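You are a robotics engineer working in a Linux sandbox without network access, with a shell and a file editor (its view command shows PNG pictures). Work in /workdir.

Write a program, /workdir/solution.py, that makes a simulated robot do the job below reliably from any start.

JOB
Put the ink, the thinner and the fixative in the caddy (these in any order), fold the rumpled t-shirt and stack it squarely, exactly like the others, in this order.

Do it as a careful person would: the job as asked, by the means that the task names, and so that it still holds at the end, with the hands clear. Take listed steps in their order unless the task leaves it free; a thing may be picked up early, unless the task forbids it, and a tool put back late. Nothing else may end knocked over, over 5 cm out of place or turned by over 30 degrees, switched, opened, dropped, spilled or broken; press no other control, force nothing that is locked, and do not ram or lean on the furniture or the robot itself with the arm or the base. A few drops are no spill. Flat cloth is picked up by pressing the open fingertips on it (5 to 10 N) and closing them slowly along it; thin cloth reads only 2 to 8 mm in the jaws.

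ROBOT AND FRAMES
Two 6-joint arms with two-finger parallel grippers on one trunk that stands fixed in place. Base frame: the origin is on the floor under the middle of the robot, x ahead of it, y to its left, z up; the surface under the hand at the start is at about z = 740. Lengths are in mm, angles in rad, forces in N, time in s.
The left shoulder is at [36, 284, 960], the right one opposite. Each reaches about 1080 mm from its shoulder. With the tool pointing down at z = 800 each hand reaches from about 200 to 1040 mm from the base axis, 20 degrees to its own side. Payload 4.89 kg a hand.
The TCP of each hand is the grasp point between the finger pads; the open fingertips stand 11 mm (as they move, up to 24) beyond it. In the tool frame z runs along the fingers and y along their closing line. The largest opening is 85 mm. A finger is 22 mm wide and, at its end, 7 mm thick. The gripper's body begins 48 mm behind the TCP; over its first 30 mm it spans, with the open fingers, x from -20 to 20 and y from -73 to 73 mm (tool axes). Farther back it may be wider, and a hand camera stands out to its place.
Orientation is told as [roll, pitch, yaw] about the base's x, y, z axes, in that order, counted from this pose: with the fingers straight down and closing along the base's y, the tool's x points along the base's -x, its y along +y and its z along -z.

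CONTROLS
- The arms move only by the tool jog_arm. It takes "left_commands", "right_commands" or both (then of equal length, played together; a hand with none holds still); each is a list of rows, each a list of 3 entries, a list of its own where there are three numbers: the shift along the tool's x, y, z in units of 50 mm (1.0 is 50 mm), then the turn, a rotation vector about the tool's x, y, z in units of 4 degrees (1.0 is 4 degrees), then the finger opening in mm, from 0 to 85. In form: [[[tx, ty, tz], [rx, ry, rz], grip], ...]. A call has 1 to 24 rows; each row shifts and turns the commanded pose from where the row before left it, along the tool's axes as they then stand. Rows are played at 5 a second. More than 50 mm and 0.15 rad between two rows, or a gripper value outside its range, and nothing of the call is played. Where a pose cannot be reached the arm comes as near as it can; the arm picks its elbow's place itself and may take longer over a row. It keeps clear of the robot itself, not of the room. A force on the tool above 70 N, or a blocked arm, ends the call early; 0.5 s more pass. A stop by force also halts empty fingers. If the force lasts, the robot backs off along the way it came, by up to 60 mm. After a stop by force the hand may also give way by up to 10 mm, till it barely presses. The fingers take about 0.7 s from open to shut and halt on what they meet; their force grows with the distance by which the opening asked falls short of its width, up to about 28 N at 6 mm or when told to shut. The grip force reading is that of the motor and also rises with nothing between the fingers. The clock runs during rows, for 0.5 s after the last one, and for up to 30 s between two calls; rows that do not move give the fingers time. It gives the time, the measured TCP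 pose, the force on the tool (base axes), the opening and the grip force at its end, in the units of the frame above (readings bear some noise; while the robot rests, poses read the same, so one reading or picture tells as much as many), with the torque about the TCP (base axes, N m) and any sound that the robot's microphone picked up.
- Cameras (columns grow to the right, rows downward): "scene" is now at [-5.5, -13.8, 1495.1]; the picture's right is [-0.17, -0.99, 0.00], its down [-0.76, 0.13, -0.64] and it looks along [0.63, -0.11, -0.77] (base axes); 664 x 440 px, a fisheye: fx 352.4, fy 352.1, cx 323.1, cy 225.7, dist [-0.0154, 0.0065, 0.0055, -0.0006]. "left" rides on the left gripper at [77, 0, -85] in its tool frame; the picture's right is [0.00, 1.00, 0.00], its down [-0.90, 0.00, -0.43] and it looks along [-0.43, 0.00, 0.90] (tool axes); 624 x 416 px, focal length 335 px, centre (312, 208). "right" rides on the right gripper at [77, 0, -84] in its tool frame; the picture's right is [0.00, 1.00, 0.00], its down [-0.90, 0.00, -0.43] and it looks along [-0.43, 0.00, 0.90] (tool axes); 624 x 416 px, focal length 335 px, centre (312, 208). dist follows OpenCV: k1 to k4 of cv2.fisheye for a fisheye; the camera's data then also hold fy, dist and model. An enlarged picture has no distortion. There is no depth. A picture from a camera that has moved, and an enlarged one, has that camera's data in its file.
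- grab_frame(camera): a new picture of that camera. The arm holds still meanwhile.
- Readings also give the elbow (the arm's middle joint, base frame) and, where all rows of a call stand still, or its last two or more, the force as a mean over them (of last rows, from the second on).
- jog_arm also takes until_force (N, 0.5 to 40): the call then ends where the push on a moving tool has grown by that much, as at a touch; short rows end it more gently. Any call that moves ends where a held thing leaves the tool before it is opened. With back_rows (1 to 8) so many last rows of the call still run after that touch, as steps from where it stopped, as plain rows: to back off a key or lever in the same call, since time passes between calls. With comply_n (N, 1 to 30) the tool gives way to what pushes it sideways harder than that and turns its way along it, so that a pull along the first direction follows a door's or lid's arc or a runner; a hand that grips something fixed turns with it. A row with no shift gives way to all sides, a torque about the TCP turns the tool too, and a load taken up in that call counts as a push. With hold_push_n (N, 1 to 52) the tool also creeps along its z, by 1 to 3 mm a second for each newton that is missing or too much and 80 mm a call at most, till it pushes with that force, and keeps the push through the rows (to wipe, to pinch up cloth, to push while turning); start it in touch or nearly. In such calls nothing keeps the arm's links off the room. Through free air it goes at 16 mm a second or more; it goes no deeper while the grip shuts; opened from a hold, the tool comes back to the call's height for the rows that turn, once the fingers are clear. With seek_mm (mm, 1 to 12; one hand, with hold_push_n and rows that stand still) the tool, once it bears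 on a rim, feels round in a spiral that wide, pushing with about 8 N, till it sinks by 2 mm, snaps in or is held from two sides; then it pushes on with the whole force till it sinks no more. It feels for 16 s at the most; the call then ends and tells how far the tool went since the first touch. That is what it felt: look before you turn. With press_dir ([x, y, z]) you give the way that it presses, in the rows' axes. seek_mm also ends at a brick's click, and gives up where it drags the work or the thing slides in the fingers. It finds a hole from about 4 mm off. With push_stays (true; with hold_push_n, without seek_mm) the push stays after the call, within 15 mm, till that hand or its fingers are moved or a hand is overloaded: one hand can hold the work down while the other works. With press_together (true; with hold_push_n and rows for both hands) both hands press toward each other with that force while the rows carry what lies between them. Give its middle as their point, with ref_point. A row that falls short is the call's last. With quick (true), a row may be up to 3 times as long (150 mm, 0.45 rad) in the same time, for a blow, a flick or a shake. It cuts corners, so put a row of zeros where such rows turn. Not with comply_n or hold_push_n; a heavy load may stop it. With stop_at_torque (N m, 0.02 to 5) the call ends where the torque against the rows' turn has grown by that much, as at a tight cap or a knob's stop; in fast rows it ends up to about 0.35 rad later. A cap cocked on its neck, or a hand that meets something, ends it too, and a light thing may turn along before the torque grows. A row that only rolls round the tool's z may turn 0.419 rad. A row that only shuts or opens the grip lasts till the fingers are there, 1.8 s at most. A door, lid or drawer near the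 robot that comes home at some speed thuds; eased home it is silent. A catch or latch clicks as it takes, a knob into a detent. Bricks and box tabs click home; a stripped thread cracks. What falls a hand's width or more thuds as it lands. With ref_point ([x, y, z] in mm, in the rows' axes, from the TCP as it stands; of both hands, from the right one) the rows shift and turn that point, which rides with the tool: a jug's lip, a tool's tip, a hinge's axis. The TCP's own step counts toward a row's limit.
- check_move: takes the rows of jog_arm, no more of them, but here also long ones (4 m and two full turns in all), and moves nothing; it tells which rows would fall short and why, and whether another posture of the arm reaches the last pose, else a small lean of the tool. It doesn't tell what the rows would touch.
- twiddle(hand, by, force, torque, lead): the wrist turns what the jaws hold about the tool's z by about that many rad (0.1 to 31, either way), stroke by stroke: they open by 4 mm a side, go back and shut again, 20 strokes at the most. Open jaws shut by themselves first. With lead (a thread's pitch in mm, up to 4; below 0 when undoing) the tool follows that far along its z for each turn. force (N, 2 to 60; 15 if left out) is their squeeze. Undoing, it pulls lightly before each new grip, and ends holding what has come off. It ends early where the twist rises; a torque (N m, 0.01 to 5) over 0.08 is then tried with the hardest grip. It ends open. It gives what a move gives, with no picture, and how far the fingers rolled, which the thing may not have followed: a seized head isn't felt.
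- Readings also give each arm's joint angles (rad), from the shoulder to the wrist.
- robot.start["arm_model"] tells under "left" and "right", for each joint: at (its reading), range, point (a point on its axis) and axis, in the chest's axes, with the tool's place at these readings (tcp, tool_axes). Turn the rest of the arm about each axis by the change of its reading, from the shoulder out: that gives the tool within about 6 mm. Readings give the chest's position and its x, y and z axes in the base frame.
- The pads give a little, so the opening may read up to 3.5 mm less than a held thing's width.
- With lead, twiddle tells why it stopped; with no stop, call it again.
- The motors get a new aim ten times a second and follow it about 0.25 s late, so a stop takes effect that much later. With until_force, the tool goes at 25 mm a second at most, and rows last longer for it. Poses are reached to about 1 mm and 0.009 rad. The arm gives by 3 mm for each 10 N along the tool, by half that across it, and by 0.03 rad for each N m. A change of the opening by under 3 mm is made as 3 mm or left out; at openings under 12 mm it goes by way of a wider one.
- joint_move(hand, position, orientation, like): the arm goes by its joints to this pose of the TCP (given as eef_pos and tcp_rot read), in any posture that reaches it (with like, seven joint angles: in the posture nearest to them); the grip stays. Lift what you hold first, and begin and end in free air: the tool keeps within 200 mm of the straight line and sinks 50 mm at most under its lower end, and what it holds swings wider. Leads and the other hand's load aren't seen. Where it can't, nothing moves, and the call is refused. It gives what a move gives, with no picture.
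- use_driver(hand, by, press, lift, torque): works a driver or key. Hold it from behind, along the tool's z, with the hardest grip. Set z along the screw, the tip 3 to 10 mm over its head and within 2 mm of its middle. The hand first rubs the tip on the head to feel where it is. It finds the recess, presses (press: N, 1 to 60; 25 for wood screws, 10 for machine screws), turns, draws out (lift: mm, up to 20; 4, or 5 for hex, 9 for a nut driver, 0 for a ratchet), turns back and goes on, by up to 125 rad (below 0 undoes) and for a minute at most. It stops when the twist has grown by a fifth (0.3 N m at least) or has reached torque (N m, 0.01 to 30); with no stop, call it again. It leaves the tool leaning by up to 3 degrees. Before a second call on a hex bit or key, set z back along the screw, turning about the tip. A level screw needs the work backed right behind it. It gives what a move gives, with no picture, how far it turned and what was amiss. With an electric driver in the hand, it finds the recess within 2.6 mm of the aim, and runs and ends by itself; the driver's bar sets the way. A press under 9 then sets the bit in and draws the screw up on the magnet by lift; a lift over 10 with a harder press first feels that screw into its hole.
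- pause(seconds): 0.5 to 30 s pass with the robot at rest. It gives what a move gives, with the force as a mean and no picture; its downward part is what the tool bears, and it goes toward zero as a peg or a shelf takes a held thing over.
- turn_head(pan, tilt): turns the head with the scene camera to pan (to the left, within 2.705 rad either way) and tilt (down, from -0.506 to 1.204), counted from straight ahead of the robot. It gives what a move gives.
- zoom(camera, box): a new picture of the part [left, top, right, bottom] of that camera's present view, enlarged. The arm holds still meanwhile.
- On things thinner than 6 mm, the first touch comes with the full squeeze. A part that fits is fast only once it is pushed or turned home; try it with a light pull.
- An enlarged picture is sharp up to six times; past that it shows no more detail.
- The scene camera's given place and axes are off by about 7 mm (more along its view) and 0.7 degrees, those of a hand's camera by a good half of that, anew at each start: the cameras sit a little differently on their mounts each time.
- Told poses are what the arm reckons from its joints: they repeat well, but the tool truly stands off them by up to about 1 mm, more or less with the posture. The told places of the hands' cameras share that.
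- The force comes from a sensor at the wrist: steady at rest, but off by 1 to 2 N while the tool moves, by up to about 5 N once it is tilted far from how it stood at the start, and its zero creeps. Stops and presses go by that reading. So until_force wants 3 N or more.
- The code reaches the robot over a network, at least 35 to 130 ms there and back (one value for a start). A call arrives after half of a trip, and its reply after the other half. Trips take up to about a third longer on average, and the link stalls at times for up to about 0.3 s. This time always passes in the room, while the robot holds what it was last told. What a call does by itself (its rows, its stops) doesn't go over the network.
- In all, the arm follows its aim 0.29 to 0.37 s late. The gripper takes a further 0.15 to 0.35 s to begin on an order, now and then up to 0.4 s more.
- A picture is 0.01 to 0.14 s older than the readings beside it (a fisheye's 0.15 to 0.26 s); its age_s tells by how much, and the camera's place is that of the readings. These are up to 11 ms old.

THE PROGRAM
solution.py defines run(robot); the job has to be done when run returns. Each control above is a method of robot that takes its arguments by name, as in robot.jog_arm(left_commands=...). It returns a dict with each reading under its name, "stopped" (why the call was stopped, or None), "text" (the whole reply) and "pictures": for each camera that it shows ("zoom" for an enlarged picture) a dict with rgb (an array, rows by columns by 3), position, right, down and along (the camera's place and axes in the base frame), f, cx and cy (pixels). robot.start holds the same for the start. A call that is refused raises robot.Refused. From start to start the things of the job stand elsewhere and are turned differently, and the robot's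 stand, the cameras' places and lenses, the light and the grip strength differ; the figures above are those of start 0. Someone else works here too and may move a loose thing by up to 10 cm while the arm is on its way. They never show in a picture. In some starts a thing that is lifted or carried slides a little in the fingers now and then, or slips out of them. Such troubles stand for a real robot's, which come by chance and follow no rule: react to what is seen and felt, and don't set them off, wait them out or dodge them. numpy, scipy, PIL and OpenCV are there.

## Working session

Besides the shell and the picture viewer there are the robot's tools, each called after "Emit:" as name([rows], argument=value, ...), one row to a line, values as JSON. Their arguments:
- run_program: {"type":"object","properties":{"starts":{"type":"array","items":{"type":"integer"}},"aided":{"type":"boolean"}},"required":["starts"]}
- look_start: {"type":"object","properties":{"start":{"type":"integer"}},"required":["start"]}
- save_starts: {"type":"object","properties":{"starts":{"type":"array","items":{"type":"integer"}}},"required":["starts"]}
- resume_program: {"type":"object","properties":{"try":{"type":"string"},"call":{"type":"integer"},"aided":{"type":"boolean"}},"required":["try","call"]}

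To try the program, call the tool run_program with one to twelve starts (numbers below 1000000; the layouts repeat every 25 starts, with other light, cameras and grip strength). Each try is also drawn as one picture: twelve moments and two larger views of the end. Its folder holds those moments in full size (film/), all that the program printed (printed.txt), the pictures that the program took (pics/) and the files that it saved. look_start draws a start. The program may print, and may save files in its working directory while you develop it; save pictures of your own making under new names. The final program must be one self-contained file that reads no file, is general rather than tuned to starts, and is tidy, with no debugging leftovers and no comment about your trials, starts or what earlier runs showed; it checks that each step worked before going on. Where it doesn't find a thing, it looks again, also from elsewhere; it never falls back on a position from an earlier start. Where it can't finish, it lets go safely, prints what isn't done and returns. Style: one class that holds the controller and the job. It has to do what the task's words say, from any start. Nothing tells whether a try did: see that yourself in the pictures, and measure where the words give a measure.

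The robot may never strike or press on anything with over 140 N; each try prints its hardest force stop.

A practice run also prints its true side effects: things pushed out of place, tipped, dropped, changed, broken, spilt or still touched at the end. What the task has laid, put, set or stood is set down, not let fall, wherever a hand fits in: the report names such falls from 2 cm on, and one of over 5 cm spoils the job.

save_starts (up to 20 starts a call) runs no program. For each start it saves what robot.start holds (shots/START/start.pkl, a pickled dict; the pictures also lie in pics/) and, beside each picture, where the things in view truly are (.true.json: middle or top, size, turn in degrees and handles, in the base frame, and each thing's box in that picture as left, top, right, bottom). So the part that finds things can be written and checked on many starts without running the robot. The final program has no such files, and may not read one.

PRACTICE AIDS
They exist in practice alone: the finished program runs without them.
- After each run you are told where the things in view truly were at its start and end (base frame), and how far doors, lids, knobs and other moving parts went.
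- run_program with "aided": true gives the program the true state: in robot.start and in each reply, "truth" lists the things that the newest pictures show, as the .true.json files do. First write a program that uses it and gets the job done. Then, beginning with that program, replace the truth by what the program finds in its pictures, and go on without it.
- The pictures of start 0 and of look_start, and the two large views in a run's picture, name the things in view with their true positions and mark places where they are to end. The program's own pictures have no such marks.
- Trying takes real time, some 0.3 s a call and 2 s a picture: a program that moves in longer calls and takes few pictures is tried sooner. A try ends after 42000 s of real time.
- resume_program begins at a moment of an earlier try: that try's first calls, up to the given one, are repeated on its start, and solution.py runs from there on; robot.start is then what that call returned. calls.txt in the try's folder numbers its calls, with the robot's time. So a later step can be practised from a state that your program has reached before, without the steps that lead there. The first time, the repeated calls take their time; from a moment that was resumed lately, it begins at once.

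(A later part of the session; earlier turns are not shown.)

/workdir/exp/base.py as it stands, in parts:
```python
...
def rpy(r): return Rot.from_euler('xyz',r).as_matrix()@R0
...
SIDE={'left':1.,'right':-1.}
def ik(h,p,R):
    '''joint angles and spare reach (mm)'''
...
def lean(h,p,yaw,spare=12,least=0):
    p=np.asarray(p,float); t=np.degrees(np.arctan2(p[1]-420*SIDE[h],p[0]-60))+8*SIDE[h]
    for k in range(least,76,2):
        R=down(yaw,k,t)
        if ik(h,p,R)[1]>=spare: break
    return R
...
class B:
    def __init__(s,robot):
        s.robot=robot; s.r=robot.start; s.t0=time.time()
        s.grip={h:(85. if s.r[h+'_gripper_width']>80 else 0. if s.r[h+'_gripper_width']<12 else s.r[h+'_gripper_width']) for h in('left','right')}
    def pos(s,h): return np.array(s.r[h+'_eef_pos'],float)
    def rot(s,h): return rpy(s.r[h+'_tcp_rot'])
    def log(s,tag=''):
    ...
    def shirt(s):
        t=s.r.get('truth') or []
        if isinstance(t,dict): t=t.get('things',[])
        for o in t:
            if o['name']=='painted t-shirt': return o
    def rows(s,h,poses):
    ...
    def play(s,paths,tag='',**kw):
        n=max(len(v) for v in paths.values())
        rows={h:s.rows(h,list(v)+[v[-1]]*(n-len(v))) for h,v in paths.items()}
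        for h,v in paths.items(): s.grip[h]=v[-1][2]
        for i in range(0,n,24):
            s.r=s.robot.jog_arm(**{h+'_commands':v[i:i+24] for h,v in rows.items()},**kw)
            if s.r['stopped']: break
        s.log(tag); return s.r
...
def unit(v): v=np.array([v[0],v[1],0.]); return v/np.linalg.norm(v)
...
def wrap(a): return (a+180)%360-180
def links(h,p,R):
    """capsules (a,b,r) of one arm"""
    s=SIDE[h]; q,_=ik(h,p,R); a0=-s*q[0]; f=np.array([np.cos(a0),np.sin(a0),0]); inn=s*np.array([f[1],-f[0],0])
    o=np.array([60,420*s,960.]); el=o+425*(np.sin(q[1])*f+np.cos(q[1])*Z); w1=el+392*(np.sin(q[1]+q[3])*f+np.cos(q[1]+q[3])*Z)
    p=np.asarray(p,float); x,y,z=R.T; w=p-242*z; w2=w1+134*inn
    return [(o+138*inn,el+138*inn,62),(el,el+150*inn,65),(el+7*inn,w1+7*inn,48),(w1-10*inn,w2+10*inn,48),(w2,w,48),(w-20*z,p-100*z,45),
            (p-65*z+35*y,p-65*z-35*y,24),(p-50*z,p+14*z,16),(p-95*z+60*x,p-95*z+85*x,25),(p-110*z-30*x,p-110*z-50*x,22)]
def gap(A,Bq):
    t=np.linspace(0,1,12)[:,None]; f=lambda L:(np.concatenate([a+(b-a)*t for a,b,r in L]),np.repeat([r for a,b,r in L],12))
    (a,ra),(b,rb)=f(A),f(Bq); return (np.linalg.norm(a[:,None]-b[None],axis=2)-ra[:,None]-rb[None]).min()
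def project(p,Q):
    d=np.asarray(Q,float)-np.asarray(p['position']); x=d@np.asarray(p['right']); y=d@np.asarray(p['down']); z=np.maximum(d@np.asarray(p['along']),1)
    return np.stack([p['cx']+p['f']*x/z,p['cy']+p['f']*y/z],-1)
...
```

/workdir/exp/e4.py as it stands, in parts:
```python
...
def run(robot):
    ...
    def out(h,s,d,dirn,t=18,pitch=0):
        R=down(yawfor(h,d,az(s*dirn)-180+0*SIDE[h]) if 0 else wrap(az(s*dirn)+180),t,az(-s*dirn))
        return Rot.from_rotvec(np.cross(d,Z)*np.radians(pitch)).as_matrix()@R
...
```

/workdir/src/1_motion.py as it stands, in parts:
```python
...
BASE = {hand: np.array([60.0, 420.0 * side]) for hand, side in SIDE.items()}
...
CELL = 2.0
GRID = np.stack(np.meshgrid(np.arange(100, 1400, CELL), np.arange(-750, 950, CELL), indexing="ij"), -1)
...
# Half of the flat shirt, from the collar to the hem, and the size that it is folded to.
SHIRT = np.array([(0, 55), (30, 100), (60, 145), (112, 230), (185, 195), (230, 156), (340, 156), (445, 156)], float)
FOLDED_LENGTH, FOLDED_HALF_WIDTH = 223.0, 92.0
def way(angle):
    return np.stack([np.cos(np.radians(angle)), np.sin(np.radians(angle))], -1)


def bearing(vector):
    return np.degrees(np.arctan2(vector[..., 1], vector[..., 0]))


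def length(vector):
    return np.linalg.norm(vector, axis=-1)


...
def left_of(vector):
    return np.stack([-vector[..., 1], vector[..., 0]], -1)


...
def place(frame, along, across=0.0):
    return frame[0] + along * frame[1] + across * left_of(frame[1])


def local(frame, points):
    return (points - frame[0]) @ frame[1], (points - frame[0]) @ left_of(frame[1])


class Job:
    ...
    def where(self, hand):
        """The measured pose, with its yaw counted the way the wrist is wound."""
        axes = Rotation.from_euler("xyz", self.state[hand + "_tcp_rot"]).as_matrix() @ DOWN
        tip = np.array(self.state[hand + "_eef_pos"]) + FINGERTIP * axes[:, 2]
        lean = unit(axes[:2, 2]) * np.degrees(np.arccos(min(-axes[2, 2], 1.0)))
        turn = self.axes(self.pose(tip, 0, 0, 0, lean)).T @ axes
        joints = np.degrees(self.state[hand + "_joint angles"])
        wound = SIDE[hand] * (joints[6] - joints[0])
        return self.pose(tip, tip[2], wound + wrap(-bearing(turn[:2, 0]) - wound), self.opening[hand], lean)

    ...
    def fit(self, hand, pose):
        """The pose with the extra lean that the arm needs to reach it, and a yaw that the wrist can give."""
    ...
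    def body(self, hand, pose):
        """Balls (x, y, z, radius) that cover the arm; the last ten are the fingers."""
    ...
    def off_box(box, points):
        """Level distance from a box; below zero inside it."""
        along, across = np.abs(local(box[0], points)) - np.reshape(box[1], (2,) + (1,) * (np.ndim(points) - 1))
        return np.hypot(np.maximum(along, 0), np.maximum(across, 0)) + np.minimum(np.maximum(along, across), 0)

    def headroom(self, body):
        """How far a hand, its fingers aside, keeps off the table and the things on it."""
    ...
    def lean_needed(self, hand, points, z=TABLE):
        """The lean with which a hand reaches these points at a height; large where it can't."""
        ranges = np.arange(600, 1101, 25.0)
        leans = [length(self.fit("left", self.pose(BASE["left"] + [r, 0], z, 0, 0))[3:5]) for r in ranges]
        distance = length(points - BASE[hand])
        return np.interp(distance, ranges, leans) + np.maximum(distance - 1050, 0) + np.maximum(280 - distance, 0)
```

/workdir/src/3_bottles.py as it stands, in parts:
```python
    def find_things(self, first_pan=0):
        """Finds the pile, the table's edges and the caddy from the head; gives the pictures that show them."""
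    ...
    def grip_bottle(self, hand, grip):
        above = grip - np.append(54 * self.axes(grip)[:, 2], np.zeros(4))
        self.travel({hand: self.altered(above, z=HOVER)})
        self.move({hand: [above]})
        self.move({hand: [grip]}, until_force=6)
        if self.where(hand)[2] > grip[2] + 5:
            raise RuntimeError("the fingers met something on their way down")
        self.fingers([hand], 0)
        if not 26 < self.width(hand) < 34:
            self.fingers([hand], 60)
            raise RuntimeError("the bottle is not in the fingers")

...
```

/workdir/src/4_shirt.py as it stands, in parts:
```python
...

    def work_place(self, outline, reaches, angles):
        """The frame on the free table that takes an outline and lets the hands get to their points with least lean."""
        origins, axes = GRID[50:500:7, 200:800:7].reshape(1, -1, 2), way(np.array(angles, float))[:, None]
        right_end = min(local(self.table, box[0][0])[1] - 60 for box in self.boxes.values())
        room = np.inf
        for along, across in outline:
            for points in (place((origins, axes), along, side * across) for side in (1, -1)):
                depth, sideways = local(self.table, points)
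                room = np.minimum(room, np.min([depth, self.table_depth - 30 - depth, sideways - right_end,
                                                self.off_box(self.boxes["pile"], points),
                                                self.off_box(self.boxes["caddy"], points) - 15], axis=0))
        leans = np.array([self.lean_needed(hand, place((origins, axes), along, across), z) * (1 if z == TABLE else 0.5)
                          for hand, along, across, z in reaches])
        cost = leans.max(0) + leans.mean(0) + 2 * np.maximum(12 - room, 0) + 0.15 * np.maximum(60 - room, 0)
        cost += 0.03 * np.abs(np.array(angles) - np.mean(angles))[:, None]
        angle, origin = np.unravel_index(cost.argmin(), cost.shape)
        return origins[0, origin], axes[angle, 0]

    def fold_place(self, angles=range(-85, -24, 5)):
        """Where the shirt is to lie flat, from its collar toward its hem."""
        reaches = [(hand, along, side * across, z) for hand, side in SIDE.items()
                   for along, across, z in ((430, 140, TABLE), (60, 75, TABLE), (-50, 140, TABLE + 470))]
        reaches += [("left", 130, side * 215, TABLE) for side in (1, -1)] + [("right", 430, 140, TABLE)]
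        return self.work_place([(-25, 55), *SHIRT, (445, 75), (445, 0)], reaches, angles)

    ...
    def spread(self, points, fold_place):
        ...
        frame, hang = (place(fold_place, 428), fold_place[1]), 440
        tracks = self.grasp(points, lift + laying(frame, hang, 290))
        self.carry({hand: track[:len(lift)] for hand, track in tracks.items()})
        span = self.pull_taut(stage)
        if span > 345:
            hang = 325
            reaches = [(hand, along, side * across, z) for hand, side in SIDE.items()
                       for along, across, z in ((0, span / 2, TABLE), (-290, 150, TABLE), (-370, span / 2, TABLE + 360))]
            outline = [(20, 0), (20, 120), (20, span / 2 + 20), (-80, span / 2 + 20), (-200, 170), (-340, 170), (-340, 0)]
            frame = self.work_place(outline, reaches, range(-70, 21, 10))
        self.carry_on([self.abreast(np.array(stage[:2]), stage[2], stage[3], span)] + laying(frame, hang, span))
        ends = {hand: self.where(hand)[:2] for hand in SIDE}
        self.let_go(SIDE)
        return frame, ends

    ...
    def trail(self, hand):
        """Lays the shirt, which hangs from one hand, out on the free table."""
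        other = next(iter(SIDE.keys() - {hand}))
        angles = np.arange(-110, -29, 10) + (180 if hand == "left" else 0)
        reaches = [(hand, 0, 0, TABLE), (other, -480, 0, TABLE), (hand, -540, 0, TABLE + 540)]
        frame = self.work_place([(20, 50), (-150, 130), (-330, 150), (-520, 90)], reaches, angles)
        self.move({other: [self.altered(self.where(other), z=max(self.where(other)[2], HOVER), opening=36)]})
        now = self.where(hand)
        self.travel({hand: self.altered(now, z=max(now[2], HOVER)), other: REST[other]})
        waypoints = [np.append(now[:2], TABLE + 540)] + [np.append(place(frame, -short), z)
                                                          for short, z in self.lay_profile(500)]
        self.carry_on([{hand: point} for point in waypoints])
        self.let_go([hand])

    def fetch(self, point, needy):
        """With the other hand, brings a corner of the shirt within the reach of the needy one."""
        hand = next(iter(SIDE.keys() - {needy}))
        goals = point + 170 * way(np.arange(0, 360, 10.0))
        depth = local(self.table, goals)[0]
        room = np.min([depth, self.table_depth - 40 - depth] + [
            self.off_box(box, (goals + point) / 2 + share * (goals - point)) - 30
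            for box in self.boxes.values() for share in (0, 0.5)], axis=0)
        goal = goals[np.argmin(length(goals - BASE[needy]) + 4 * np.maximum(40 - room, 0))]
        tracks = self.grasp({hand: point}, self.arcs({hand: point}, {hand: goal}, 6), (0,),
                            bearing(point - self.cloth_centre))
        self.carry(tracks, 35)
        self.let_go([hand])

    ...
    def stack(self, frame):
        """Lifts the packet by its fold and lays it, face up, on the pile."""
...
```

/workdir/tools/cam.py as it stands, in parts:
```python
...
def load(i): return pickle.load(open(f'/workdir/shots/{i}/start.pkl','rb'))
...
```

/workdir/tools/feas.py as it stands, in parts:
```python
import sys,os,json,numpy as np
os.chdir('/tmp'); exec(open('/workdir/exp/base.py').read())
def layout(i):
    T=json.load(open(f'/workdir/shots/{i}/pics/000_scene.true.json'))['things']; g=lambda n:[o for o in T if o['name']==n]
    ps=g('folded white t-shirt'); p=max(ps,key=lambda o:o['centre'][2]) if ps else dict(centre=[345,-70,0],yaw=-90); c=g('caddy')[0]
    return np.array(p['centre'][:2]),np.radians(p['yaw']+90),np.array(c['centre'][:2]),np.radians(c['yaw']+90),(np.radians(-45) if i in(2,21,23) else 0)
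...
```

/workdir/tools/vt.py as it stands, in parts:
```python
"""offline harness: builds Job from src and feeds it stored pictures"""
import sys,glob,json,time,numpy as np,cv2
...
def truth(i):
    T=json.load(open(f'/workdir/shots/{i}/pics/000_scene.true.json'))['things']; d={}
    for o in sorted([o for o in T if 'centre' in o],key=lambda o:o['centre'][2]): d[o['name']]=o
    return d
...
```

```bash
cd /workdir && cat > tools/sim.py <<'EOF'
"""fake robot: python3 tools/sim.py [-v] STARTS   (toy renderer and toy cloth; checks rows, reach, gaps, code paths)"""
import os,sys
exec(open('/workdir/tools/vt.py').read()); os.chdir('/tmp')
G={}; exec(open('/workdir/exp/base.py').read(),G); ik,rpy,links,gap=G['ik'],G['rpy'],G['links'],G['gap']
V='-v' in sys.argv
HEAP=np.array([(78,-100),(122,-23),(95,40),(40,85),(-30,80),(-100,82),(-85,35),(-110,-10),(-60,-70),(10,-75)],float)
SLV=np.array([(15,222),(-50,195),(-45,160),(-290,152),(-290,-152),(-65,-160),(-45,-225),(15,-215)],float)
FLAT=np.vstack([SHIRT,(SHIRT*[1,-1])[::-1]])
def put(frame,P): return np.array([place(frame,a,b) for a,b in P])
def clip(P,a,b,keep):
    n=left_of(unit(b-a)); n=n*np.sign((keep-a)@n); out=[]
    for p,q in zip(P,np.roll(P,-1,0)):
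        u,v=(p-a)@n,(q-a)@n
        if u>=0: out.append(p)
        if u*v<0: out.append(p+(q-p)*u/(u-v))
    return np.array(out)
class F:
    class Refused(Exception): pass
    def __init__(s,i):
        s.start=load(i); s.r={k:v for k,v in s.start.items() if k!='pictures'}; T=truth(i); s.n=0; s.head=(0,.9); s.pics=0; s.active=0
        p=T.get('folded white t-shirt') or dict(centre={6:[345,-70],14:[400,-170],16:[410,-240],22:[370,-60]}.get(i%25,[392,-210]),yaw=-90)
        if i%25==12: p=dict(centre=[370,-160],yaw=-90)
        s.pile=(np.array(p['centre'][:2],float),way(p['yaw']+90)); s.cad=(np.array(T['caddy']['centre'][:2]),way(T['caddy']['yaw']))
        ax=way(-45. if i%25 in(2,21,23) else 0.); s.tab=(s.pile[0]-145*ax,ax); s.bot={n:np.array(T[n]['centre'][:2]) for n in BOTTLE_HUES}
        o=T['painted t-shirt']; c=np.array(o['centre'][:2]); s.cloth=put((c,unit(np.array(o['neck'][:2])-c)),HEAP); s.st='heap'; s.held={}; s.top=0; s.worst=999; s.lean=0; s.room=999
    def tip(s,h): return np.array(s.r[h+'_eef_pos'])+24*rpy(s.r[h+'_tcp_rot'])[:,2]
    def turn_head(s,pan,tilt): s.head=(pan,tilt); return dict(s.r,stopped=None)
    def grab_frame(s,camera):
        s.pics+=1
        if camera=='scene':
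            p,t=s.head; al=np.array([np.cos(p)*np.cos(t),np.sin(p)*np.cos(t),-np.sin(t)]); ri=np.array([np.sin(p),-np.cos(p),0]); P=dict(position=np.array([-5,-14,1495.]),right=ri,along=al,down=np.cross(al,ri),f=300,cx=332,cy=220); im=np.full((440,664,3),170,np.uint8)
        else:
            Rm=rpy(s.r[camera+'_tcp_rot']); P=dict(position=np.array(s.r[camera+'_eef_pos'])+Rm@[77,0,-85],right=Rm@[0,1,0],down=Rm@[-.902,0,-.432],along=Rm@[-.432,0,.902],f=335,cx=312,cy=208); im=np.full((416,624,3),170,np.uint8)
        def draw(pts,zs,col):
            Q=np.array([[*q,z] for z in zs for q in pts]); c,r,d=Job.project(P,Q)
            if d.min()<20: return
            uv=np.int32(np.stack([c,r],1)*8); cv2.fillPoly(im,[cv2.convexHull(uv) if len(zs)>1 else uv],col,cv2.LINE_AA,3)
        rect=lambda f,a0,a1,b0,b1:put(f,[(a0,b0),(a1,b0),(a1,b1),(a0,b1)])
        for a in range(-200,800,100):
            for b in range(-360,1400,100): draw(rect(s.tab,a-3,a+(103 if a<700 else 100),b-3,b+103),[740],(110,110,110) if a>=0 and b>-200 else (90,90,90))
        for b in range(-160,1400,100): draw(rect(s.tab,-3,3,b,b+100),[740],(170,120,70))
        if s.cloth is not None: draw(s.cloth,[746],(210,210,210))
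        draw(rect(s.pile,-107,107,-91,91),[760,778],(215,215,215)); t=np.arange(0,181,15.)
        draw(put(s.pile,way(t-90)*56-[11,0]),[778],(240,110,130)); draw(put(s.pile,way(t+90)*52-[11,0]),[778],(60,110,220))
        draw(rect(s.cad,-80,80,-37,37),[740,775],(20,80,120))
        for n,col in zip(BOTTLE_HUES,((200,25,85),(200,165,20),(20,65,190))):
            if n not in s.held.values(): draw(s.bot[n]+15*way(np.arange(0,360,20.)),[765,795],col); draw(s.bot[n]+9*way(np.arange(0,360,20.)),[795,814],(30,30,30))
        return {'pictures':{camera:dict(P,rgb=im)}}
    def jog_arm(s,**k):
        r=s.r=dict(s.r,stopped=None); s.n+=1; H=[h for h in SIDE if h+'_commands' in k]; n=len(k[H[0]+'_commands']); assert 0<n<=24 and all(len(k[h+'_commands'])==n for h in H); bad=set(); t0=r['clock']
        for i in range(n):
            for h in H:
                t,w,g=k[h+'_commands'][i]; assert np.linalg.norm(t)<=1 and np.linalg.norm(w)*np.radians(4)<=.15 and 0<=g<=85,(t,w,g)
                Rm=rpy(r[h+'_tcp_rot']); p=np.array(r[h+'_eef_pos'])+Rm@np.array(t)*50; Rm=Rm@Rotation.from_rotvec(np.array(w)*np.radians(4)).as_matrix(); q,sp=ik(h,p,Rm)
                jump=abs(q[6]-r[h+'_joint angles'][6])
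                if (sp<3 or abs(q[6])>3.03 or jump>1 or q[3]>2.85 or not .25<q[5]<2.9) and h not in bad: bad.add(h); print('   !! call',s.n,h,'reach',p,round(sp),q,s.st)
                r[h+'_eef_pos']=p.round(1).tolist(); r[h+'_tcp_rot']=Rotation.from_matrix(Rm@DOWN).as_euler('xyz').round(3).tolist(); r[h+'_joint angles']=q.tolist()
                tp=s.tip(h)
                if tp[2]<760: s.lean=max(s.lean,np.degrees(np.arccos(-Rm[2,2])))
                if g==0 and h not in s.held and r[h+'_gripper_width']>0:
                    b=[m for m in s.bot if length(s.bot[m]-tp[:2])<9 and tp[2]<790]
                    if b: s.held[h]=b[0]
                    elif tp[2]<765 and cv2.pointPolygonTest(np.float32(s.cloth),tuple(tp[:2]),True)>3: s.held[h]='cloth'; s.__dict__.setdefault('p0',{})[h]=tp[:2]; s.top=0
                r[h+'_gripper_width']=g if g or h not in s.held else 3. if s.held[h]=='cloth' else 29.6
                if h in s.held: s.top=max(s.top,tp[2])
            r['clock']=round(r['clock']+(.2 if 'until_force' not in k else max(.2,np.linalg.norm(t)*2)),1)
            rel={h:s.held.pop(h) for h in H if h in s.held and k[h+'_commands'][i][2]>0}
            if rel: s.release(rel)
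            s.worst=min(s.worst,gap(*[links(h,r[h+'_eef_pos'],rpy(r[h+'_tcp_rot'])) for h in SIDE]))
            if 'until_force' in k and len(s.held)==2 and length(s.tip('left')-s.tip('right'))>(415 if s.st=='heap' else 290): r['stopped']='touch'; break
        r['clock']=round(r['clock']+.6+(1 if not any(np.any(x[0]) for h in H for x in k[h+'_commands']) else 0),1)
        if 'cloth' in s.held.values(): s.active+=r['clock']-t0
        return r
    def release(s,rel):
        e={h:s.tip(h)[:2] for h in rel}
        for h,m in rel.items():
            if m!='cloth': s.bot[m]=e[h]; return
        if V: print('   release',s.st,e,round(s.top),s.r['clock'])
        if len(e)==1:
            h=next(iter(e)); i=np.argmin(length(s.cloth-s.p0[h])); s.cloth[i]+=e[h]-s.p0[h]; return
        f=((e['left']+e['right'])/2,-left_of(unit(e['left']-e['right'])))
        if s.st=='heap': s.st,s.cloth='sleeves',put(f,SLV); s.lay1=f
        elif s.st=='sleeves': s.st,s.cloth='flat',put(f,FLAT-[428,0]); s.collar=place(f,-410); s.lay2=f
        elif s.top>950: s.st,s.cloth='done',None; s.end=np.array(local(s.pile,f[0])),wrap(bearing(f[1])-bearing(s.pile[1]))
        else: s.cloth=clip(s.cloth,*[(e[h]+s.p0[h])/2 for h in SIDE],s.collar); s.st='folding'
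class J(Job):
    def best_tracks(s,options):
        t=super().best_tracks(options); B={h:[s.body(h,s.fit(h,p)) for p in t[h]] for h in t}
        room=min([s.headroom(b) for h in t for b in B[h]]+([s.gap(a,b) for a,b in zip(*B.values())] if len(t)==2 else [])); un=[round(max(abs(s.fit(h,p)[5]-p[5]) for p in t[h])) for h in t]
        if V or room<15 or max(un)>20: print('   plan',s.robot.st,'room',round(room),'unwound',un,{h:t[h][0].round() for h in t} if V else '')
        return t
    def recover(s,e):
        import traceback; print('   ',traceback.format_exc().strip().split('\n')[-7:][::2],s.robot.st); s.fails=getattr(s,'fails',0)+1
        if s.fails>1: raise TimeoutError()
        super().recover(e)
for i in [int(a) for a in sys.argv[1:] if a!='-v']:
    f=F(i); t0=time.process_time(); J(f).run(); g=lambda n:getattr(f,n,None)
    print(i,f.st,'calls',f.n,'pics',f.pics,'clock',f.r['clock'],'held',round(f.active),'gap',round(f.worst),'lean',round(f.lean),'cpu',round(time.process_time()-t0),'lay1',g('lay1') and (f.lay1[0].round(),round(bearing(f.lay1[1]))),'lay2',g('lay2') and (f.lay2[0].round(),round(bearing(f.lay2[1]))),'bot',[np.round(local(f.cad,b)[0]).item() for b in f.bot.values()],g('end') and f.end[0],flush=True)
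EOF
export OMP_NUM_THREADS=1 OPENBLAS_NUM_THREADS=1; time python3 tools/sim.py -v 0
```

```text
   plan heap room 23 unwound [0] {'right': array([561., -49., 776.,   0.,   0.,  45.,  60.])}
   plan heap room 25 unwound [0] {'right': array([443.,  20., 776.,   0.,   0.,  90.,  60.])}
   plan heap room 25 unwound [0] {'right': array([456., 109., 776.,   0.,   0.,  90.,  60.])}
    ['  File "<string>", line 971, in flatten', '  File "<string>", line 700, in grasp', '    t=super().best_tracks(options); B={h:[s.body(h,s.fit(h,p)) for p in t[h]] for h in t}', 'RuntimeError: no room for the hands'] heap
Setback: no room for the hands
    ['  File "<string>", line 971, in flatten', '  File "<string>", line 700, in grasp', '    t=super().best_tracks(options); B={h:[s.body(h,s.fit(h,p)) for p in t[h]] for h in t}', 'RuntimeError: no room for the hands'] heap
Not done: the t-shirt is not folded and stacked ().
0 heap calls 51 pics 23 clock 101.4 held 0 gap 197 lean 0 cpu 6 lay1 None lay2 None bot [-3.0, 48.0, -52.0] None
real	0m5.920s
user	0m5.621s
sys	0m0.365s
```

```bash
cd /workdir && wc -l src/*.py && python3 - <<'EOF'
s=open('tools/sim.py').read()
s=s.replace("        t=super().best_tracks(options);","""        try: t=super().best_tracks(options)
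        except RuntimeError:
            for o in options:
                B={h:[s.body(h,s.fit(h,p)) for p in o[h]] for h in o}; print('    gaps',[round(s.gap(a,b)) for a,b in zip(*B.values())] if len(o)==2 else '',[[round(s.headroom(b)) for b in B[h]] for h in o])
            print(np.hstack([[s.fit(h,p)[:6] for p in options[0][h]] for h in o]).round()); raise
        pass;""")
open('tools/sim.py','w').write(s)
EOF
export OMP_NUM_THREADS=1 OPENBLAS_NUM_THREADS=1; python3 tools/sim.py 0 | head -30
```

```text
  293 src/1_motion.py
  218 src/2_vision.py
  154 src/3_bottles.py
  459 src/4_shirt.py
 1124 total
    gaps [35, 35, 37, 109, 109, 108, 108, 109, 109, 109] [[65, 126, 158, 158, 158, 158, 158, 158, 74, 72], [65, 143, 158, 158, 158, 158, 158, 158, 7, -8]]
    gaps [90, 90, 90, 164, 164, 97, 97, 111, 164, 164] [[63, 129, 158, 158, 158, 158, 158, 158, 85, 70], [63, 147, 158, 158, 158, 158, 158, 158, 5, -10]]
    gaps [148, 148, 148, 223, 223, 69, 69, 83, 223, 223] [[57, 131, 158, 158, 158, 158, 158, 158, 79, 64], [49, 139, 158, 158, 158, 158, 158, 158, 2, -9]]
[[ 818.   61.  740.   -0.    0.   98.  847. -153.  740.   -0.    0.   98.]
 [ 818.   61.  830.   -0.    0.   98.  847. -153.  830.   -0.    0.   98.]
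 [ 648.  166. 1230.   -0.    0.   98.  677.  -48. 1230.    2.    1.   98.]
 [ 600.  279. 1226.    0.    0.   80.  550.   -7. 1226.    0.    0.   80.]
 [ 554.  342. 1221.    0.    0.   63.  421.   85. 1221.    0.    0.   63.]
 [ 502.  393. 1217.    0.    0.   45.  297.  188. 1217.    0.    0.   45.]
 [ 502.  393. 1217.    0.    0.   45.  297.  188. 1217.    0.    0.   45.]
 [ 511.  384. 1187.    0.    0.   45.  306.  179. 1187.    0.    0.   45.]
 [ 811.   84.  762.    0.    0.   45.  606. -121.  762.    0.    0.   45.]
 [ 843.   52.  747.    0.    0.   45.  638. -153.  747.    0.    0.   45.]]
    ['  File "<string>", line 813, in spread', '  File "/workdir/tools/sim.py", line 88, in best_tracks', '           ~~~~~~~~~~~~~~~~~~~^^^^^^^^^', 'RuntimeError: no room for the hands'] heap
Setback: no room for the hands
    gaps [36, 36, 37, 109, 109, 108, 108, 109, 109, 109] [[65, 126, 158, 158, 158, 158, 158, 158, 74, 72], [65, 145, 158, 158, 158, 158, 158, 158, 7, -8]]
    gaps [90, 90, 90, 164, 164, 97, 97, 111, 164, 164] [[63, 129, 158, 158, 158, 158, 158, 158, 85, 70], [63, 148, 158, 158, 158, 158, 158, 158, 5, -10]]
    gaps [149, 149, 149, 223, 223, 69, 69, 83, 223, 223] [[57, 131, 158, 158, 158, 158, 158, 158, 79, 64], [49, 139, 158, 158, 158, 158, 158, 158, 2, -9]]
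[[ 818.   61.  740.   -0.    0.   98.  848. -153.  740.   -0.    0.   98.]
 [ 818.   61.  830.   -0.    0.   98.  848. -153.  830.   -0.    0.   98.]
 [ 648.  166. 1230.   -0.    0.   98.  678.  -48. 1230.    2.    1.   98.]
 [ 600.  279. 1226.    0.    0.   80.  551.   -7. 1226.    0.    0.   80.]
 [ 554.  342. 1221.    0.    0.   63.  421.   84. 1221.    0.    0.   63.]
 [ 502.  393. 1217.    0.    0.   45.  297.  188. 1217.    0.    0.   45.]
 [ 502.  393. 1217.    0.    0.   45.  297.  188. 1217.    0.    0.   45.]
 [ 511.  384. 1187.    0.    0.   45.  306.  179. 1187.    0.    0.   45.]
 [ 811.   84.  762.    0.    0.   45.  606. -121.  762.    0.    0.   45.]
 [ 843.   52.  747.    0.    0.   45.  638. -153.  747.    0.    0.   45.]]
    ['  File "<string>", line 813, in spread', '  File "/workdir/tools/sim.py", line 88, in best_tracks', '           ~~~~~~~~~~~~~~~~~~~^^^^^^^^^', 'RuntimeError: no room for the hands'] heap
Not done: the t-shirt is not folded and stacked ().
```

```bash
cd /workdir && cat > /tmp/t3.py <<'EOF'
import sys; sys.argv=['x']
exec(open('/workdir/tools/sim.py').read())
f=F(0); j=J(f); j.find_things(); print(j.table,j.table_depth,j.boxes)
print([j.lean_needed('left',BASE['left']+np.array([[r,0.] for r in range(250,1150,50)]),z) for z in(TABLE,TABLE+470)])
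print(j.fold_place())
EOF
python3 /tmp/t3.py
```

```text
(array([ 239.8, -140.8]), array([1., 0.])) 804.0 {'pile': ((array([ 382.7, -140.8]), array([1., 0.])), array([120.9, 101.5]), 785.0), 'caddy': ((array([634., -64.]), array([0., 1.])), array([81., 39.]), 820.0)}
[array([ 30. ,   0. ,   0. ,   0. ,   0. ,   0. ,   0. ,   0. ,   0. ,   0. ,   0. ,   0. ,   0. ,   0. ,   8.5,  20.9,  37.9, 116. ]), array([ 30. ,   0. ,   0. ,   0. ,   0. ,   0. ,   0. ,   0. ,   0. ,   0. ,   3.9,  11.9,  20.1,  28.6,  38.2,  49.5,  66. , 116. ])]
(array([438., 252.]), array([ 0.7, -0.7]))
```

```bash
cd /workdir && python3 - <<'EOF'
s=open('src/4_shirt.py').read()
a=s.index('    def work_place('); b=s.index('        leans = np.array([self.lean_needed')
s=s[:a]+'''    def room_at(self, points):
        """How far points on the table are from its edges and from the things on it."""
        depth, sideways = local(self.table, points)
        right_end = min(local(self.table, box[0][0])[1] - 60 for box in self.boxes.values())
        return np.min([depth, self.table_depth - 30 - depth, sideways - right_end,
                       self.off_box(self.boxes["pile"], points), self.off_box(self.boxes["caddy"], points) - 15], axis=0)

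    def work_place(self, outline, reaches, angles):
        """The frame on the free table that takes a shape and lets the hands get to their points with least lean.

        The outline lists (along, half width) in rising order; reaches lists (hand, along, across, z).
        """
        origins, axes = GRID[50:500:7, 200:800:7].reshape(1, -1, 2), way(np.array(angles, float))[:, None]
        stations, halves = np.transpose(outline)
        room_map, room = self.room_at(GRID), np.inf
        for along in np.union1d(stations, np.arange(stations[0], stations[-1], 50)):
            for across in np.interp(along, stations, halves) * np.linspace(-1, 1, 7):
                cells = np.int32((place((origins, axes), along, across) - GRID[0, 0]) / CELL)
                room = np.minimum(room, room_map[tuple(np.clip(cells, 0, np.array(room_map.shape) - 1).T)].T)
'''+s[b:]
s=s.replace("[(-25, 55), *SHIRT, (445, 75), (445, 0)]","[(-25, 55), *SHIRT]")
s=s.replace("outline = [(20, 0), (20, 120), (20, span / 2 + 20), (-80, span / 2 + 20), (-200, 170), (-340, 170), (-340, 0)]","outline = [(-340, 170), (-130, 170), (-80, span / 2 + 20), (20, span / 2 + 20)]")
s=s.replace("[(20, 50), (-150, 130), (-330, 150), (-520, 90)]","[(-520, 90), (-330, 150), (-150, 130), (20, 50)]")
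s=s.replace('''        depth = local(self.table, goals)[0]
        room = np.min([depth, self.table_depth - 40 - depth] + [
            self.off_box(box, (goals + point) / 2 + share * (goals - point)) - 30
            for box in self.boxes.values() for share in (0, 0.5)], axis=0)
        goal = goals[np.argmin(length(goals - BASE[needy]) + 4 * np.maximum(40 - room, 0))]
''','''        room = np.minimum(self.room_at(goals), self.room_at((goals + point) / 2))
        goal = goals[np.argmin(length(goals - BASE[needy]) + 4 * np.maximum(60 - room, 0))]
''')
open('src/4_shirt.py','w').write(s)
s=open('src/1_motion.py').read()
s=s.replace("(230, 156), (340, 156), (445, 156)]","(230, 156), (445, 156)]")
open('src/1_motion.py','w').write(s)
EOF
export OMP_NUM_THREADS=1 OPENBLAS_NUM_THREADS=1; python3 tools/sim.py -v 0 | head -40
```

```text
   plan heap room 23 unwound [0] {'right': array([561., -49., 776.,   0.,   0.,  45.,  60.])}
   plan heap room 25 unwound [0] {'right': array([443.,  20., 776.,   0.,   0.,  90.,  60.])}
   plan heap room 25 unwound [0] {'right': array([456., 109., 776.,   0.,   0.,  90.,  60.])}
    gaps [35, 35, 43, 109, 109, -23, -23, -17, 109, 109] [[65, 126, 158, 158, 158, 158, 158, 158, 87, 72], [65, 143, 158, 158, 158, 158, 158, 158, 44, 7]]
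    gaps [90, 90, 92, 164, 133, -63, -63, -72, 164, 164] [[63, 129, 158, 158, 158, 158, 158, 158, 85, 70], [63, 147, 158, 158, 158, 158, 158, 158, 53, 18]]
    gaps [148, 148, 148, 223, 110, -103, -103, -98, 223, 223] [[57, 131, 158, 158, 158, 158, 158, 158, 79, 64], [49, 139, 158, 158, 158, 158, 158, 158, 27, 11]]
[[ 818.   61.  740.   -0.    0.   98.  847. -153.  740.   -0.    0.   98.]
 [ 818.   61.  830.   -0.    0.   98.  847. -153.  830.   -0.    0.   98.]
 [ 674.  200. 1230.   -0.    0.   98.  703.  -14. 1230.    7.    3.   98.]
 [ 585.  362. 1226.    0.    0.   80.  535.   76. 1226.    0.    0.   80.]
 [ 498.  474. 1221.    0.    0.   63.  364.  217. 1221.    0.    0.   63.]
 [ 404.  575. 1217.    0.    0.   45.  199.  370. 1217.    4.   13.   45.]
 [ 404.  575. 1217.    0.    0.   45.  199.  370. 1217.    4.   13.   45.]
 [ 413.  566. 1187.    0.    0.   45.  208.  361. 1187.    3.    8.   45.]
 [ 713.  266.  762.    0.    0.   45.  508.   61.  762.    0.    0.   45.]
 [ 745.  234.  747.    0.    0.   45.  540.   29.  747.    0.    0.   45.]]
    ['  File "<string>", line 821, in spread', '  File "/workdir/tools/sim.py", line 88, in best_tracks', '           ~~~~~~~~~~~~~~~~~~~^^^^^^^^^', 'RuntimeError: no room for the hands'] heap
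Setback: no room for the hands
    gaps [36, 36, 43, 109, 109, -23, -23, -17, 109, 109] [[65, 126, 158, 158, 158, 158, 158, 158, 87, 72], [65, 145, 158, 158, 158, 158, 158, 158, 44, 7]]
    gaps [90, 90, 93, 164, 133, -63, -63, -72, 164, 164] [[63, 129, 158, 158, 158, 158, 158, 158, 85, 70], [63, 148, 158, 158, 158, 158, 158, 158, 53, 18]]
    gaps [149, 149, 149, 223, 111, -103, -103, -98, 223, 223] [[57, 131, 158, 158, 158, 158, 158, 158, 79, 64], [49, 139, 158, 158, 158, 158, 158, 158, 27, 11]]
[[ 818.   61.  740.   -0.    0.   98.  848. -153.  740.   -0.    0.   98.]
 [ 818.   61.  830.   -0.    0.   98.  848. -153.  830.   -0.    0.   98.]
 [ 674.  200. 1230.   -0.    0.   98.  704.  -15. 1230.    8.    3.   98.]
 [ 585.  362. 1226.    0.    0.   80.  536.   76. 1226.    0.    0.   80.]
 [ 498.  474. 1221.    0.    0.   63.  364.  217. 1221.    0.    0.   63.]
 [ 404.  575. 1217.    0.    0.   45.  199.  370. 1217.    4.   13.   45.]
 [ 404.  575. 1217.    0.    0.   45.  199.  370. 1217.    4.   13.   45.]
 [ 413.  566. 1187.    0.    0.   45.  208.  361. 1187.    3.    8.   45.]
 [ 713.  266.  762.    0.    0.   45.  508.   61.  762.    0.    0.   45.]
 [ 745.  234.  747.    0.    0.   45.  540.   29.  747.    0.    0.   45.]]
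    ['  File "<string>", line 821, in spread', '  File "/workdir/tools/sim.py", line 88, in best_tracks', '           ~~~~~~~~~~~~~~~~~~~^^^^^^^^^', 'RuntimeError: no room for the hands'] heap
Not done: the t-shirt is not folded and stacked ().
0 heap calls 51 pics 23 clock 101.4 held 0 gap 197 lean 0 cpu 7 lay1 None lay2 None bot [-3.0, 48.0, -52.0] None
```

```bash
cd /workdir && python3 - <<'EOF'
s=open('src/1_motion.py').read()
s=s.replace('''        distance = length(points - BASE[hand])
        return np.interp(distance, ranges, leans) + np.maximum(distance - 1050, 0) + np.maximum(280 - distance, 0)
''','''        own, other = (length(points - BASE[hand] * [1, side]) for side in (1, -1))
        return np.interp(own, ranges, leans) + sum(np.maximum(lack, 0) for lack in (own - 1050, 280 - own, 300 - other))
''')
open('src/1_motion.py','w').write(s)
s=open('tools/sim.py').read()
s=s.replace("            print(np.hstack([[s.fit(h,p)[:6] for p in options[0][h]] for h in o]).round()); raise","            if V: print(np.hstack([[s.fit(h,p)[:6] for p in options[0][h]] for h in o]).round())\n            raise").replace("for o in options:\n","for o in options[:1+2*V]:\n").replace("if s.fails>1","if s.fails>0")
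open('tools/sim.py','w').write(s)
EOF
cat > tools/simall.sh <<'EOF'
export OMP_NUM_THREADS=1 OPENBLAS_NUM_THREADS=1; cd /workdir
python3 tools/sim.py $(seq 0 12) > /tmp/simA.txt 2>&1 & python3 tools/sim.py $(seq 13 24) > /tmp/simB.txt 2>&1; wait; cat /tmp/simA.txt /tmp/simB.txt | sed 's/array//g' | cut -c1-260
EOF
bash tools/simall.sh
```

```text
    gaps [35, 35, 49, 123, 137, 48, -76, -76, -64, 103, 106] [[65, 126, 158, 158, 158, 158, 158, 158, 158, 87, 72], [65, 143, 158, 158, 158, 158, 158, 158, 158, 87, 56]]
    ['  File "<string>", line 821, in spread', '  File "/workdir/tools/sim.py", line 88, in best_tracks', '           ~~~~~~~~~~~~~~~~~~~^^^^^^^^^', 'RuntimeError: no room for the hands'] heap
Not done: the t-shirt is not folded and stacked ().
0 heap calls 48 pics 20 clock 93.4 held 0 gap 197 lean 0 cpu 5 lay1 None lay2 None bot [-3.0, 48.0, -52.0] None
    gaps [36, 36, 37, 115, 119, 128, 113, 19, -76, -76, -64, 103, 106] [[59, 105, 158, 158, 158, 158, 158, 158, 158, 158, 158, 87, 72], [65, 155, 158, 158, 158, 158, 158, 158, 158, 158, 158, 48, 6]]
    ['  File "<string>", line 821, in spread', '  File "/workdir/tools/sim.py", line 88, in best_tracks', '           ~~~~~~~~~~~~~~~~~~~^^^^^^^^^', 'RuntimeError: no room for the hands'] heap
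Not done: the t-shirt is not folded and stacked ().
1 heap calls 48 pics 20 clock 94.2 held 0 gap 152 lean 0 cpu 5 lay1 None lay2 None bot [-53.0, -3.0, 47.0] None
   plan heap room 13 unwound [0, 0] 
   plan sleeves room 13 unwound [0, 0] 
   plan flat room 13 unwound [0, 0] 
    ['Traceback (most recent call last):', '  File "<string>", line 882, in look_at_shirt'] done
Not done: the t-shirt is not folded and stacked ().
2 done calls 100 pics 36 clock 214.6 held 47 gap 107 lean 20 cpu 11 lay1 (([1012.,   98.]), 0) lay2 (([900.,  98.]), -40) bot [53.0, -47.0, 3.0] [238.  311.1]
   plan heap room 14 unwound [0, 0] 
   plan sleeves room 14 unwound [0, 0] 
   plan flat room 14 unwound [0, 0] 
    ['Traceback (most recent call last):', '  File "<string>", line 882, in look_at_shirt'] done
Not done: the t-shirt is not folded and stacked ().
3 done calls 89 pics 33 clock 184.0 held 45 gap 42 lean 6 cpu 9 lay1 (([689., 169.]), -30) lay2 (([690., 126.]), -30) bot [-3.0, -53.0, 47.0] [295.7 324.2]
    gaps [35, 35, 39, 118, 124, 133, 117, 22, -76, -76, -64, 103, 106] [[65, 138, 158, 158, 158, 158, 158, 158, 158, 158, 158, 87, 72], [65, 155, 158, 158, 158, 158, 158, 158, 158, 158, 158, 79, 36]]
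    ['  File "<string>", line 821, in spread', '  File "/workdir/tools/sim.py", line 88, in best_tracks', '           ~~~~~~~~~~~~~~~~~~~^^^^^^^^^', 'RuntimeError: no room for the hands'] heap
Not done: the t-shirt is not folded and stacked ().
4 heap calls 48 pics 20 clock 92.4 held 0 gap 248 lean 0 cpu 5 lay1 None lay2 None bot [47.0, -3.0, -53.0] None
    gaps [33, 33, 55, 133, 154, 170, 128, 44, -25, -25, -24, 89, 75] [[65, 155, 158, 158, 158, 158, 158, 158, 158, 158, 158, 86, 68], [65, 155, 158, 158, 158, 158, 158, 158, 158, 158, 158, 46, 72]]
    ['  File "<string>", line 821, in spread', '  File "/workdir/tools/sim.py", line 88, in best_tracks', '           ~~~~~~~~~~~~~~~~~~~^^^^^^^^^', 'RuntimeError: no room for the hands'] heap
Not done: the t-shirt is not folded and stacked ().
5 heap calls 48 pics 20 clock 100.8 held 0 gap 249 lean 0 cpu 5 lay1 None lay2 None bot [-2.0, 48.0, -52.0] None
    gaps [35, 35, 34, 115, 123, 133, 114, 20, -76, -76, -64, 103, 106] [[2, 78, 158, 158, 158, 158, 158, 158, 158, 158, 158, 87, 72], [65, 155, 158, 158, 158, 158, 158, 158, 158, 158, 158, 64, 47]]
    ['  File "<string>", line 821, in spread', '  File "/workdir/tools/sim.py", line 88, in best_tracks', '           ~~~~~~~~~~~~~~~~~~~^^^^^^^^^', 'RuntimeError: no room for the hands'] heap
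Not done: the t-shirt is not folded and stacked ().
6 heap calls 48 pics 20 clock 95.2 held 0 gap 175 lean 0 cpu 5 lay1 None lay2 None bot [-53.0, -3.0, 47.0] None
7 done calls 136 pics 44 clock 278.1 held 67 gap 81 lean 23 cpu 11 lay1 (([788., -27.]), -30) lay2 (([789., -84.]), -30) bot [-2.0, 48.0, -52.0] [-96.8  -1. ]
    gaps [36, 36, 57, 130, 135, 146, 54, -36, -36, -31, 109, 109] [[65, 155, 158, 158, 158, 158, 158, 158, 158, 158, 87, 72], [64, 149, 158, 158, 158, 158, 158, 158, 158, 158, 57, 11]]
    ['  File "<string>", line 821, in spread', '  File "/workdir/tools/sim.py", line 88, in best_tracks', '           ~~~~~~~~~~~~~~~~~~~^^^^^^^^^', 'RuntimeError: no room for the hands'] heap
Not done: the t-shirt is not folded and stacked ().
8 heap calls 48 pics 20 clock 90.0 held 0 gap 203 lean 0 cpu 5 lay1 None lay2 None bot [-51.0, -1.0, 49.0] None
    gaps [34, 34, 32, 113, 119, 124, 133, 75, -10, -10, -10, 109, 109] [[25, 86, 158, 158, 158, 158, 158, 158, 158, 158, 158, 87, 72], [65, 155, 158, 158, 158, 158, 158, 158, 158, 158, 158, 74, 30]]
    ['  File "<string>", line 821, in spread', '  File "/workdir/tools/sim.py", line 88, in best_tracks', '           ~~~~~~~~~~~~~~~~~~~^^^^^^^^^', 'RuntimeError: no room for the hands'] heap
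Not done: the t-shirt is not folded and stacked ().
9 heap calls 48 pics 20 clock 93.6 held 0 gap 226 lean 0 cpu 5 lay1 None lay2 None bot [-2.0, 48.0, -52.0] None
    gaps [36, 36, 52, 126, 134, 93, -16, -16, -17, 109, 109] [[65, 143, 158, 158, 158, 158, 158, 158, 158, 87, 72], [65, 120, 158, 158, 158, 158, 158, 158, 158, 65, 26]]
    ['  File "<string>", line 821, in spread', '  File "/workdir/tools/sim.py", line 88, in best_tracks', '           ~~~~~~~~~~~~~~~~~~~^^^^^^^^^', 'RuntimeError: no room for the hands'] heap
Not done: the t-shirt is not folded and stacked ().
10 heap calls 48 pics 20 clock 94.6 held 0 gap 191 lean 0 cpu 5 lay1 None lay2 None bot [47.0, -52.0, -2.0] None
    gaps [36, 36, 42, 117, 140, 0, -90, -90, -95, 98, 100] [[65, 155, 158, 158, 158, 158, 158, 158, 158, 87, 72], [65, 155, 158, 158, 158, 158, 158, 158, 158, 38, -4]]
    ['  File "<string>", line 821, in spread', '  File "/workdir/tools/sim.py", line 88, in best_tracks', '           ~~~~~~~~~~~~~~~~~~~^^^^^^^^^', 'RuntimeError: no room for the hands'] heap
Not done: the t-shirt is not folded and stacked ().
11 heap calls 48 pics 20 clock 97.0 held 0 gap 187 lean 0 cpu 5 lay1 None lay2 None bot [-50.0, 51.0, 1.0] None
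    gaps [34, 34, 33, 114, 119, 121, 129, 78, -5, -5, -5, 109, 109] [[48, 98, 158, 158, 158, 158, 158, 158, 158, 158, 158, 87, 72], [65, 155, 158, 158, 158, 158, 158, 158, 158, 158, 158, 72, 26]]
    ['  File "<string>", line 821, in spread', '  File "/workdir/tools/sim.py", line 88, in best_tracks', '           ~~~~~~~~~~~~~~~~~~~^^^^^^^^^', 'RuntimeError: no room for the hands'] heap
Not done: the t-shirt is not folded and stacked ().
12 heap calls 48 pics 20 clock 88.2 held 0 gap 266 lean 0 cpu 5 lay1 None lay2 None bot [48.0, -52.0, -2.0] None
    gaps [26, 26, 52, 132, 147, 136, 31, -85, -85, -74, 105, 109] [[65, 126, 158, 158, 158, 158, 158, 158, 158, 158, 87, 72], [53, 142, 158, 158, 158, 158, 158, 158, 158, 158, 44, 4]]
    ['  File "<string>", line 821, in spread', '  File "/workdir/tools/sim.py", line 88, in best_tracks', '           ~~~~~~~~~~~~~~~~~~~^^^^^^^^^', 'RuntimeError: no room for the hands'] heap
Not done: the t-shirt is not folded and stacked ().
13 heap calls 48 pics 20 clock 99.8 held 0 gap 236 lean 0 cpu 5 lay1 None lay2 None bot [3.0, -47.0, 53.0] None
    gaps [30, 32, 35, 115, 124, 131, 135, 31, -76, -76, -64, 103, 106] [[65, 111, 158, 158, 158, 158, 158, 158, 158, 158, 158, 87, 72], [62, 151, 158, 158, 158, 158, 158, 158, 158, 158, 158, 87, 72]]
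    ['  File "<string>", line 821, in spread', '  File "/workdir/tools/sim.py", line 88, in best_tracks', '           ~~~~~~~~~~~~~~~~~~~^^^^^^^^^', 'RuntimeError: no room for the hands'] heap
Not done: the t-shirt is not folded and stacked ().
14 heap calls 48 pics 20 clock 93.8 held 0 gap 298 lean 0 cpu 5 lay1 None lay2 None bot [2.0, 52.0, -47.0] None
    gaps [34, 34, 57, 128, 133, 92, -10, -10, -10, 109, 109] [[65, 155, 158, 158, 158, 158, 158, 158, 158, 87, 72], [65, 115, 158, 158, 158, 158, 158, 158, 158, 71, 42]]
    ['  File "<string>", line 821, in spread', '  File "/workdir/tools/sim.py", line 88, in best_tracks', '           ~~~~~~~~~~~~~~~~~~~^^^^^^^^^', 'RuntimeError: no room for the hands'] heap
Not done: the t-shirt is not folded and stacked ().
15 heap calls 48 pics 20 clock 97.4 held 0 gap 246 lean 0 cpu 6 lay1 None lay2 None bot [-53.0, 47.0, -3.0] None
    gaps [33, 33, 24, 108, 109, 109, 109, 74, 74, 88, 109, 109] [[3, 78, 158, 158, 158, 158, 158, 158, 158, 158, 87, 72], [65, 150, 158, 158, 158, 158, 158, 158, 158, 158, 54, 11]]
    ['  File "<string>", line 821, in spread', '  File "/workdir/tools/sim.py", line 88, in best_tracks', '           ~~~~~~~~~~~~~~~~~~~^^^^^^^^^', 'RuntimeError: no room for the hands'] heap
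Not done: the t-shirt is not folded and stacked ().
16 heap calls 48 pics 20 clock 89.0 held 0 gap 263 lean 0 cpu 5 lay1 None lay2 None bot [49.0, -51.0, -2.0] None
    gaps [36, 38, 42, 119, 125, 136, 69, -45, -45, -40, 108, 109] [[65, 110, 158, 158, 158, 158, 158, 158, 158, 158, 87, 72], [65, 154, 158, 158, 158, 158, 158, 158, 158, 158, 87, 50]]
    ['  File "<string>", line 821, in spread', '  File "/workdir/tools/sim.py", line 88, in best_tracks', '           ~~~~~~~~~~~~~~~~~~~^^^^^^^^^', 'RuntimeError: no room for the hands'] heap
Not done: the t-shirt is not folded and stacked ().
17 heap calls 48 pics 20 clock 99.6 held 0 gap 249 lean 0 cpu 5 lay1 None lay2 None bot [-53.0, -3.0, 47.0] None
    gaps [29, 28, 44, 123, 135, 145, 103, 16, -76, -76, -64, 103, 106] [[65, 149, 158, 158, 158, 158, 158, 158, 158, 158, 158, 87, 72], [61, 149, 158, 158, 158, 158, 158, 158, 158, 158, 158, 37, -2]]
    ['  File "<string>", line 821, in spread', '  File "/workdir/tools/sim.py", line 88, in best_tracks', '           ~~~~~~~~~~~~~~~~~~~^^^^^^^^^', 'RuntimeError: no room for the hands'] heap
Not done: the t-shirt is not folded and stacked ().
18 heap calls 48 pics 20 clock 100.4 held 0 gap 195 lean 0 cpu 5 lay1 None lay2 None bot [-3.0, -52.0, 47.0] None
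   plan heap room 15 unwound [0, 0] 
   plan sleeves room 15 unwound [0, 0] 
19 done calls 116 pics 38 clock 246.5 held 61 gap 79 lean 24 cpu 10 lay1 (([690., 141.]), -30) lay2 (([690.,  98.]), -30) bot [47.0, -3.0, -53.0] [-96.6   0.1]
   plan heap room 13 unwound [0, 0] 
   plan sleeves room 3 unwound [0, 0] 
   plan flat room 3 unwound [0, 0] 
    ['Traceback (most recent call last):', '  File "<string>", line 882, in look_at_shirt'] done
Not done: the t-shirt is not folded and stacked ().
20 done calls 89 pics 33 clock 183.5 held 45 gap 110 lean 20 cpu 10 lay1 (([760., 156.]), -30) lay2 (([760., 111.]), -30) bot [48.0, -2.0, -52.0] [291.1 333.4]
   plan heap room 12 unwound [0, 0] 
   plan sleeves room 12 unwound [0, 0] 
    ['Traceback (most recent call last):', '  File "<string>", line 882, in look_at_shirt'] done
Not done: the t-shirt is not folded and stacked ().
21 done calls 101 pics 36 clock 210.1 held 47 gap 104 lean 20 cpu 10 lay1 (([970.,   0.]), 0) lay2 (([970.,  -0.]), 0) bot [47.0, -3.0, -53.0] [297.7 390.4]
   plan heap room 4 unwound [5, 43] 
   plan sleeves room 4 unwound [0, 43] 
   plan flat room 4 unwound [0, 43] 
    ['Traceback (most recent call last):', '  File "<string>", line 882, in look_at_shirt'] done
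Not done: the t-shirt is not folded and stacked ().
22 done calls 91 pics 33 clock 207.0 held 46 gap 36 lean 0 cpu 10 lay1 (([760., 266.]), -30) lay2 (([733., 238.]), -30) bot [48.0, -52.0, -2.0] [362.6 296.5]
    gaps [129, 132, 122, 121, 112, 103, 106, 86, 24, 24, 22, 53, 50] [[16, 74, 158, 158, 158, 158, 158, 158, 158, 158, 158, 75, 52], [65, 155, 158, 158, 158, 158, 158, 158, 158, 158, 158, 38, -3]]
    ['  File "<string>", line 821, in spread', '  File "/workdir/tools/sim.py", line 88, in best_tracks', '           ~~~~~~~~~~~~~~~~~~~^^^^^^^^^', 'RuntimeError: no room for the hands'] heap
Not done: the t-shirt is not folded and stacked ().
23 heap calls 58 pics 23 clock 102.4 held 5 gap 303 lean 0 cpu 6 lay1 None lay2 None bot [-3.0, -53.0, 47.0] None
    ['Traceback (most recent call last):', '  File "<string>", line 882, in look_at_shirt'] done
Not done: the t-shirt is not folded and stacked ().
24 done calls 89 pics 33 clock 184.6 held 45 gap 66 lean 0 cpu 9 lay1 (([732., 225.]), -30) lay2 (([704., 197.]), -30) bot [48.0, -52.0, -2.0] [383.  305.9]
```

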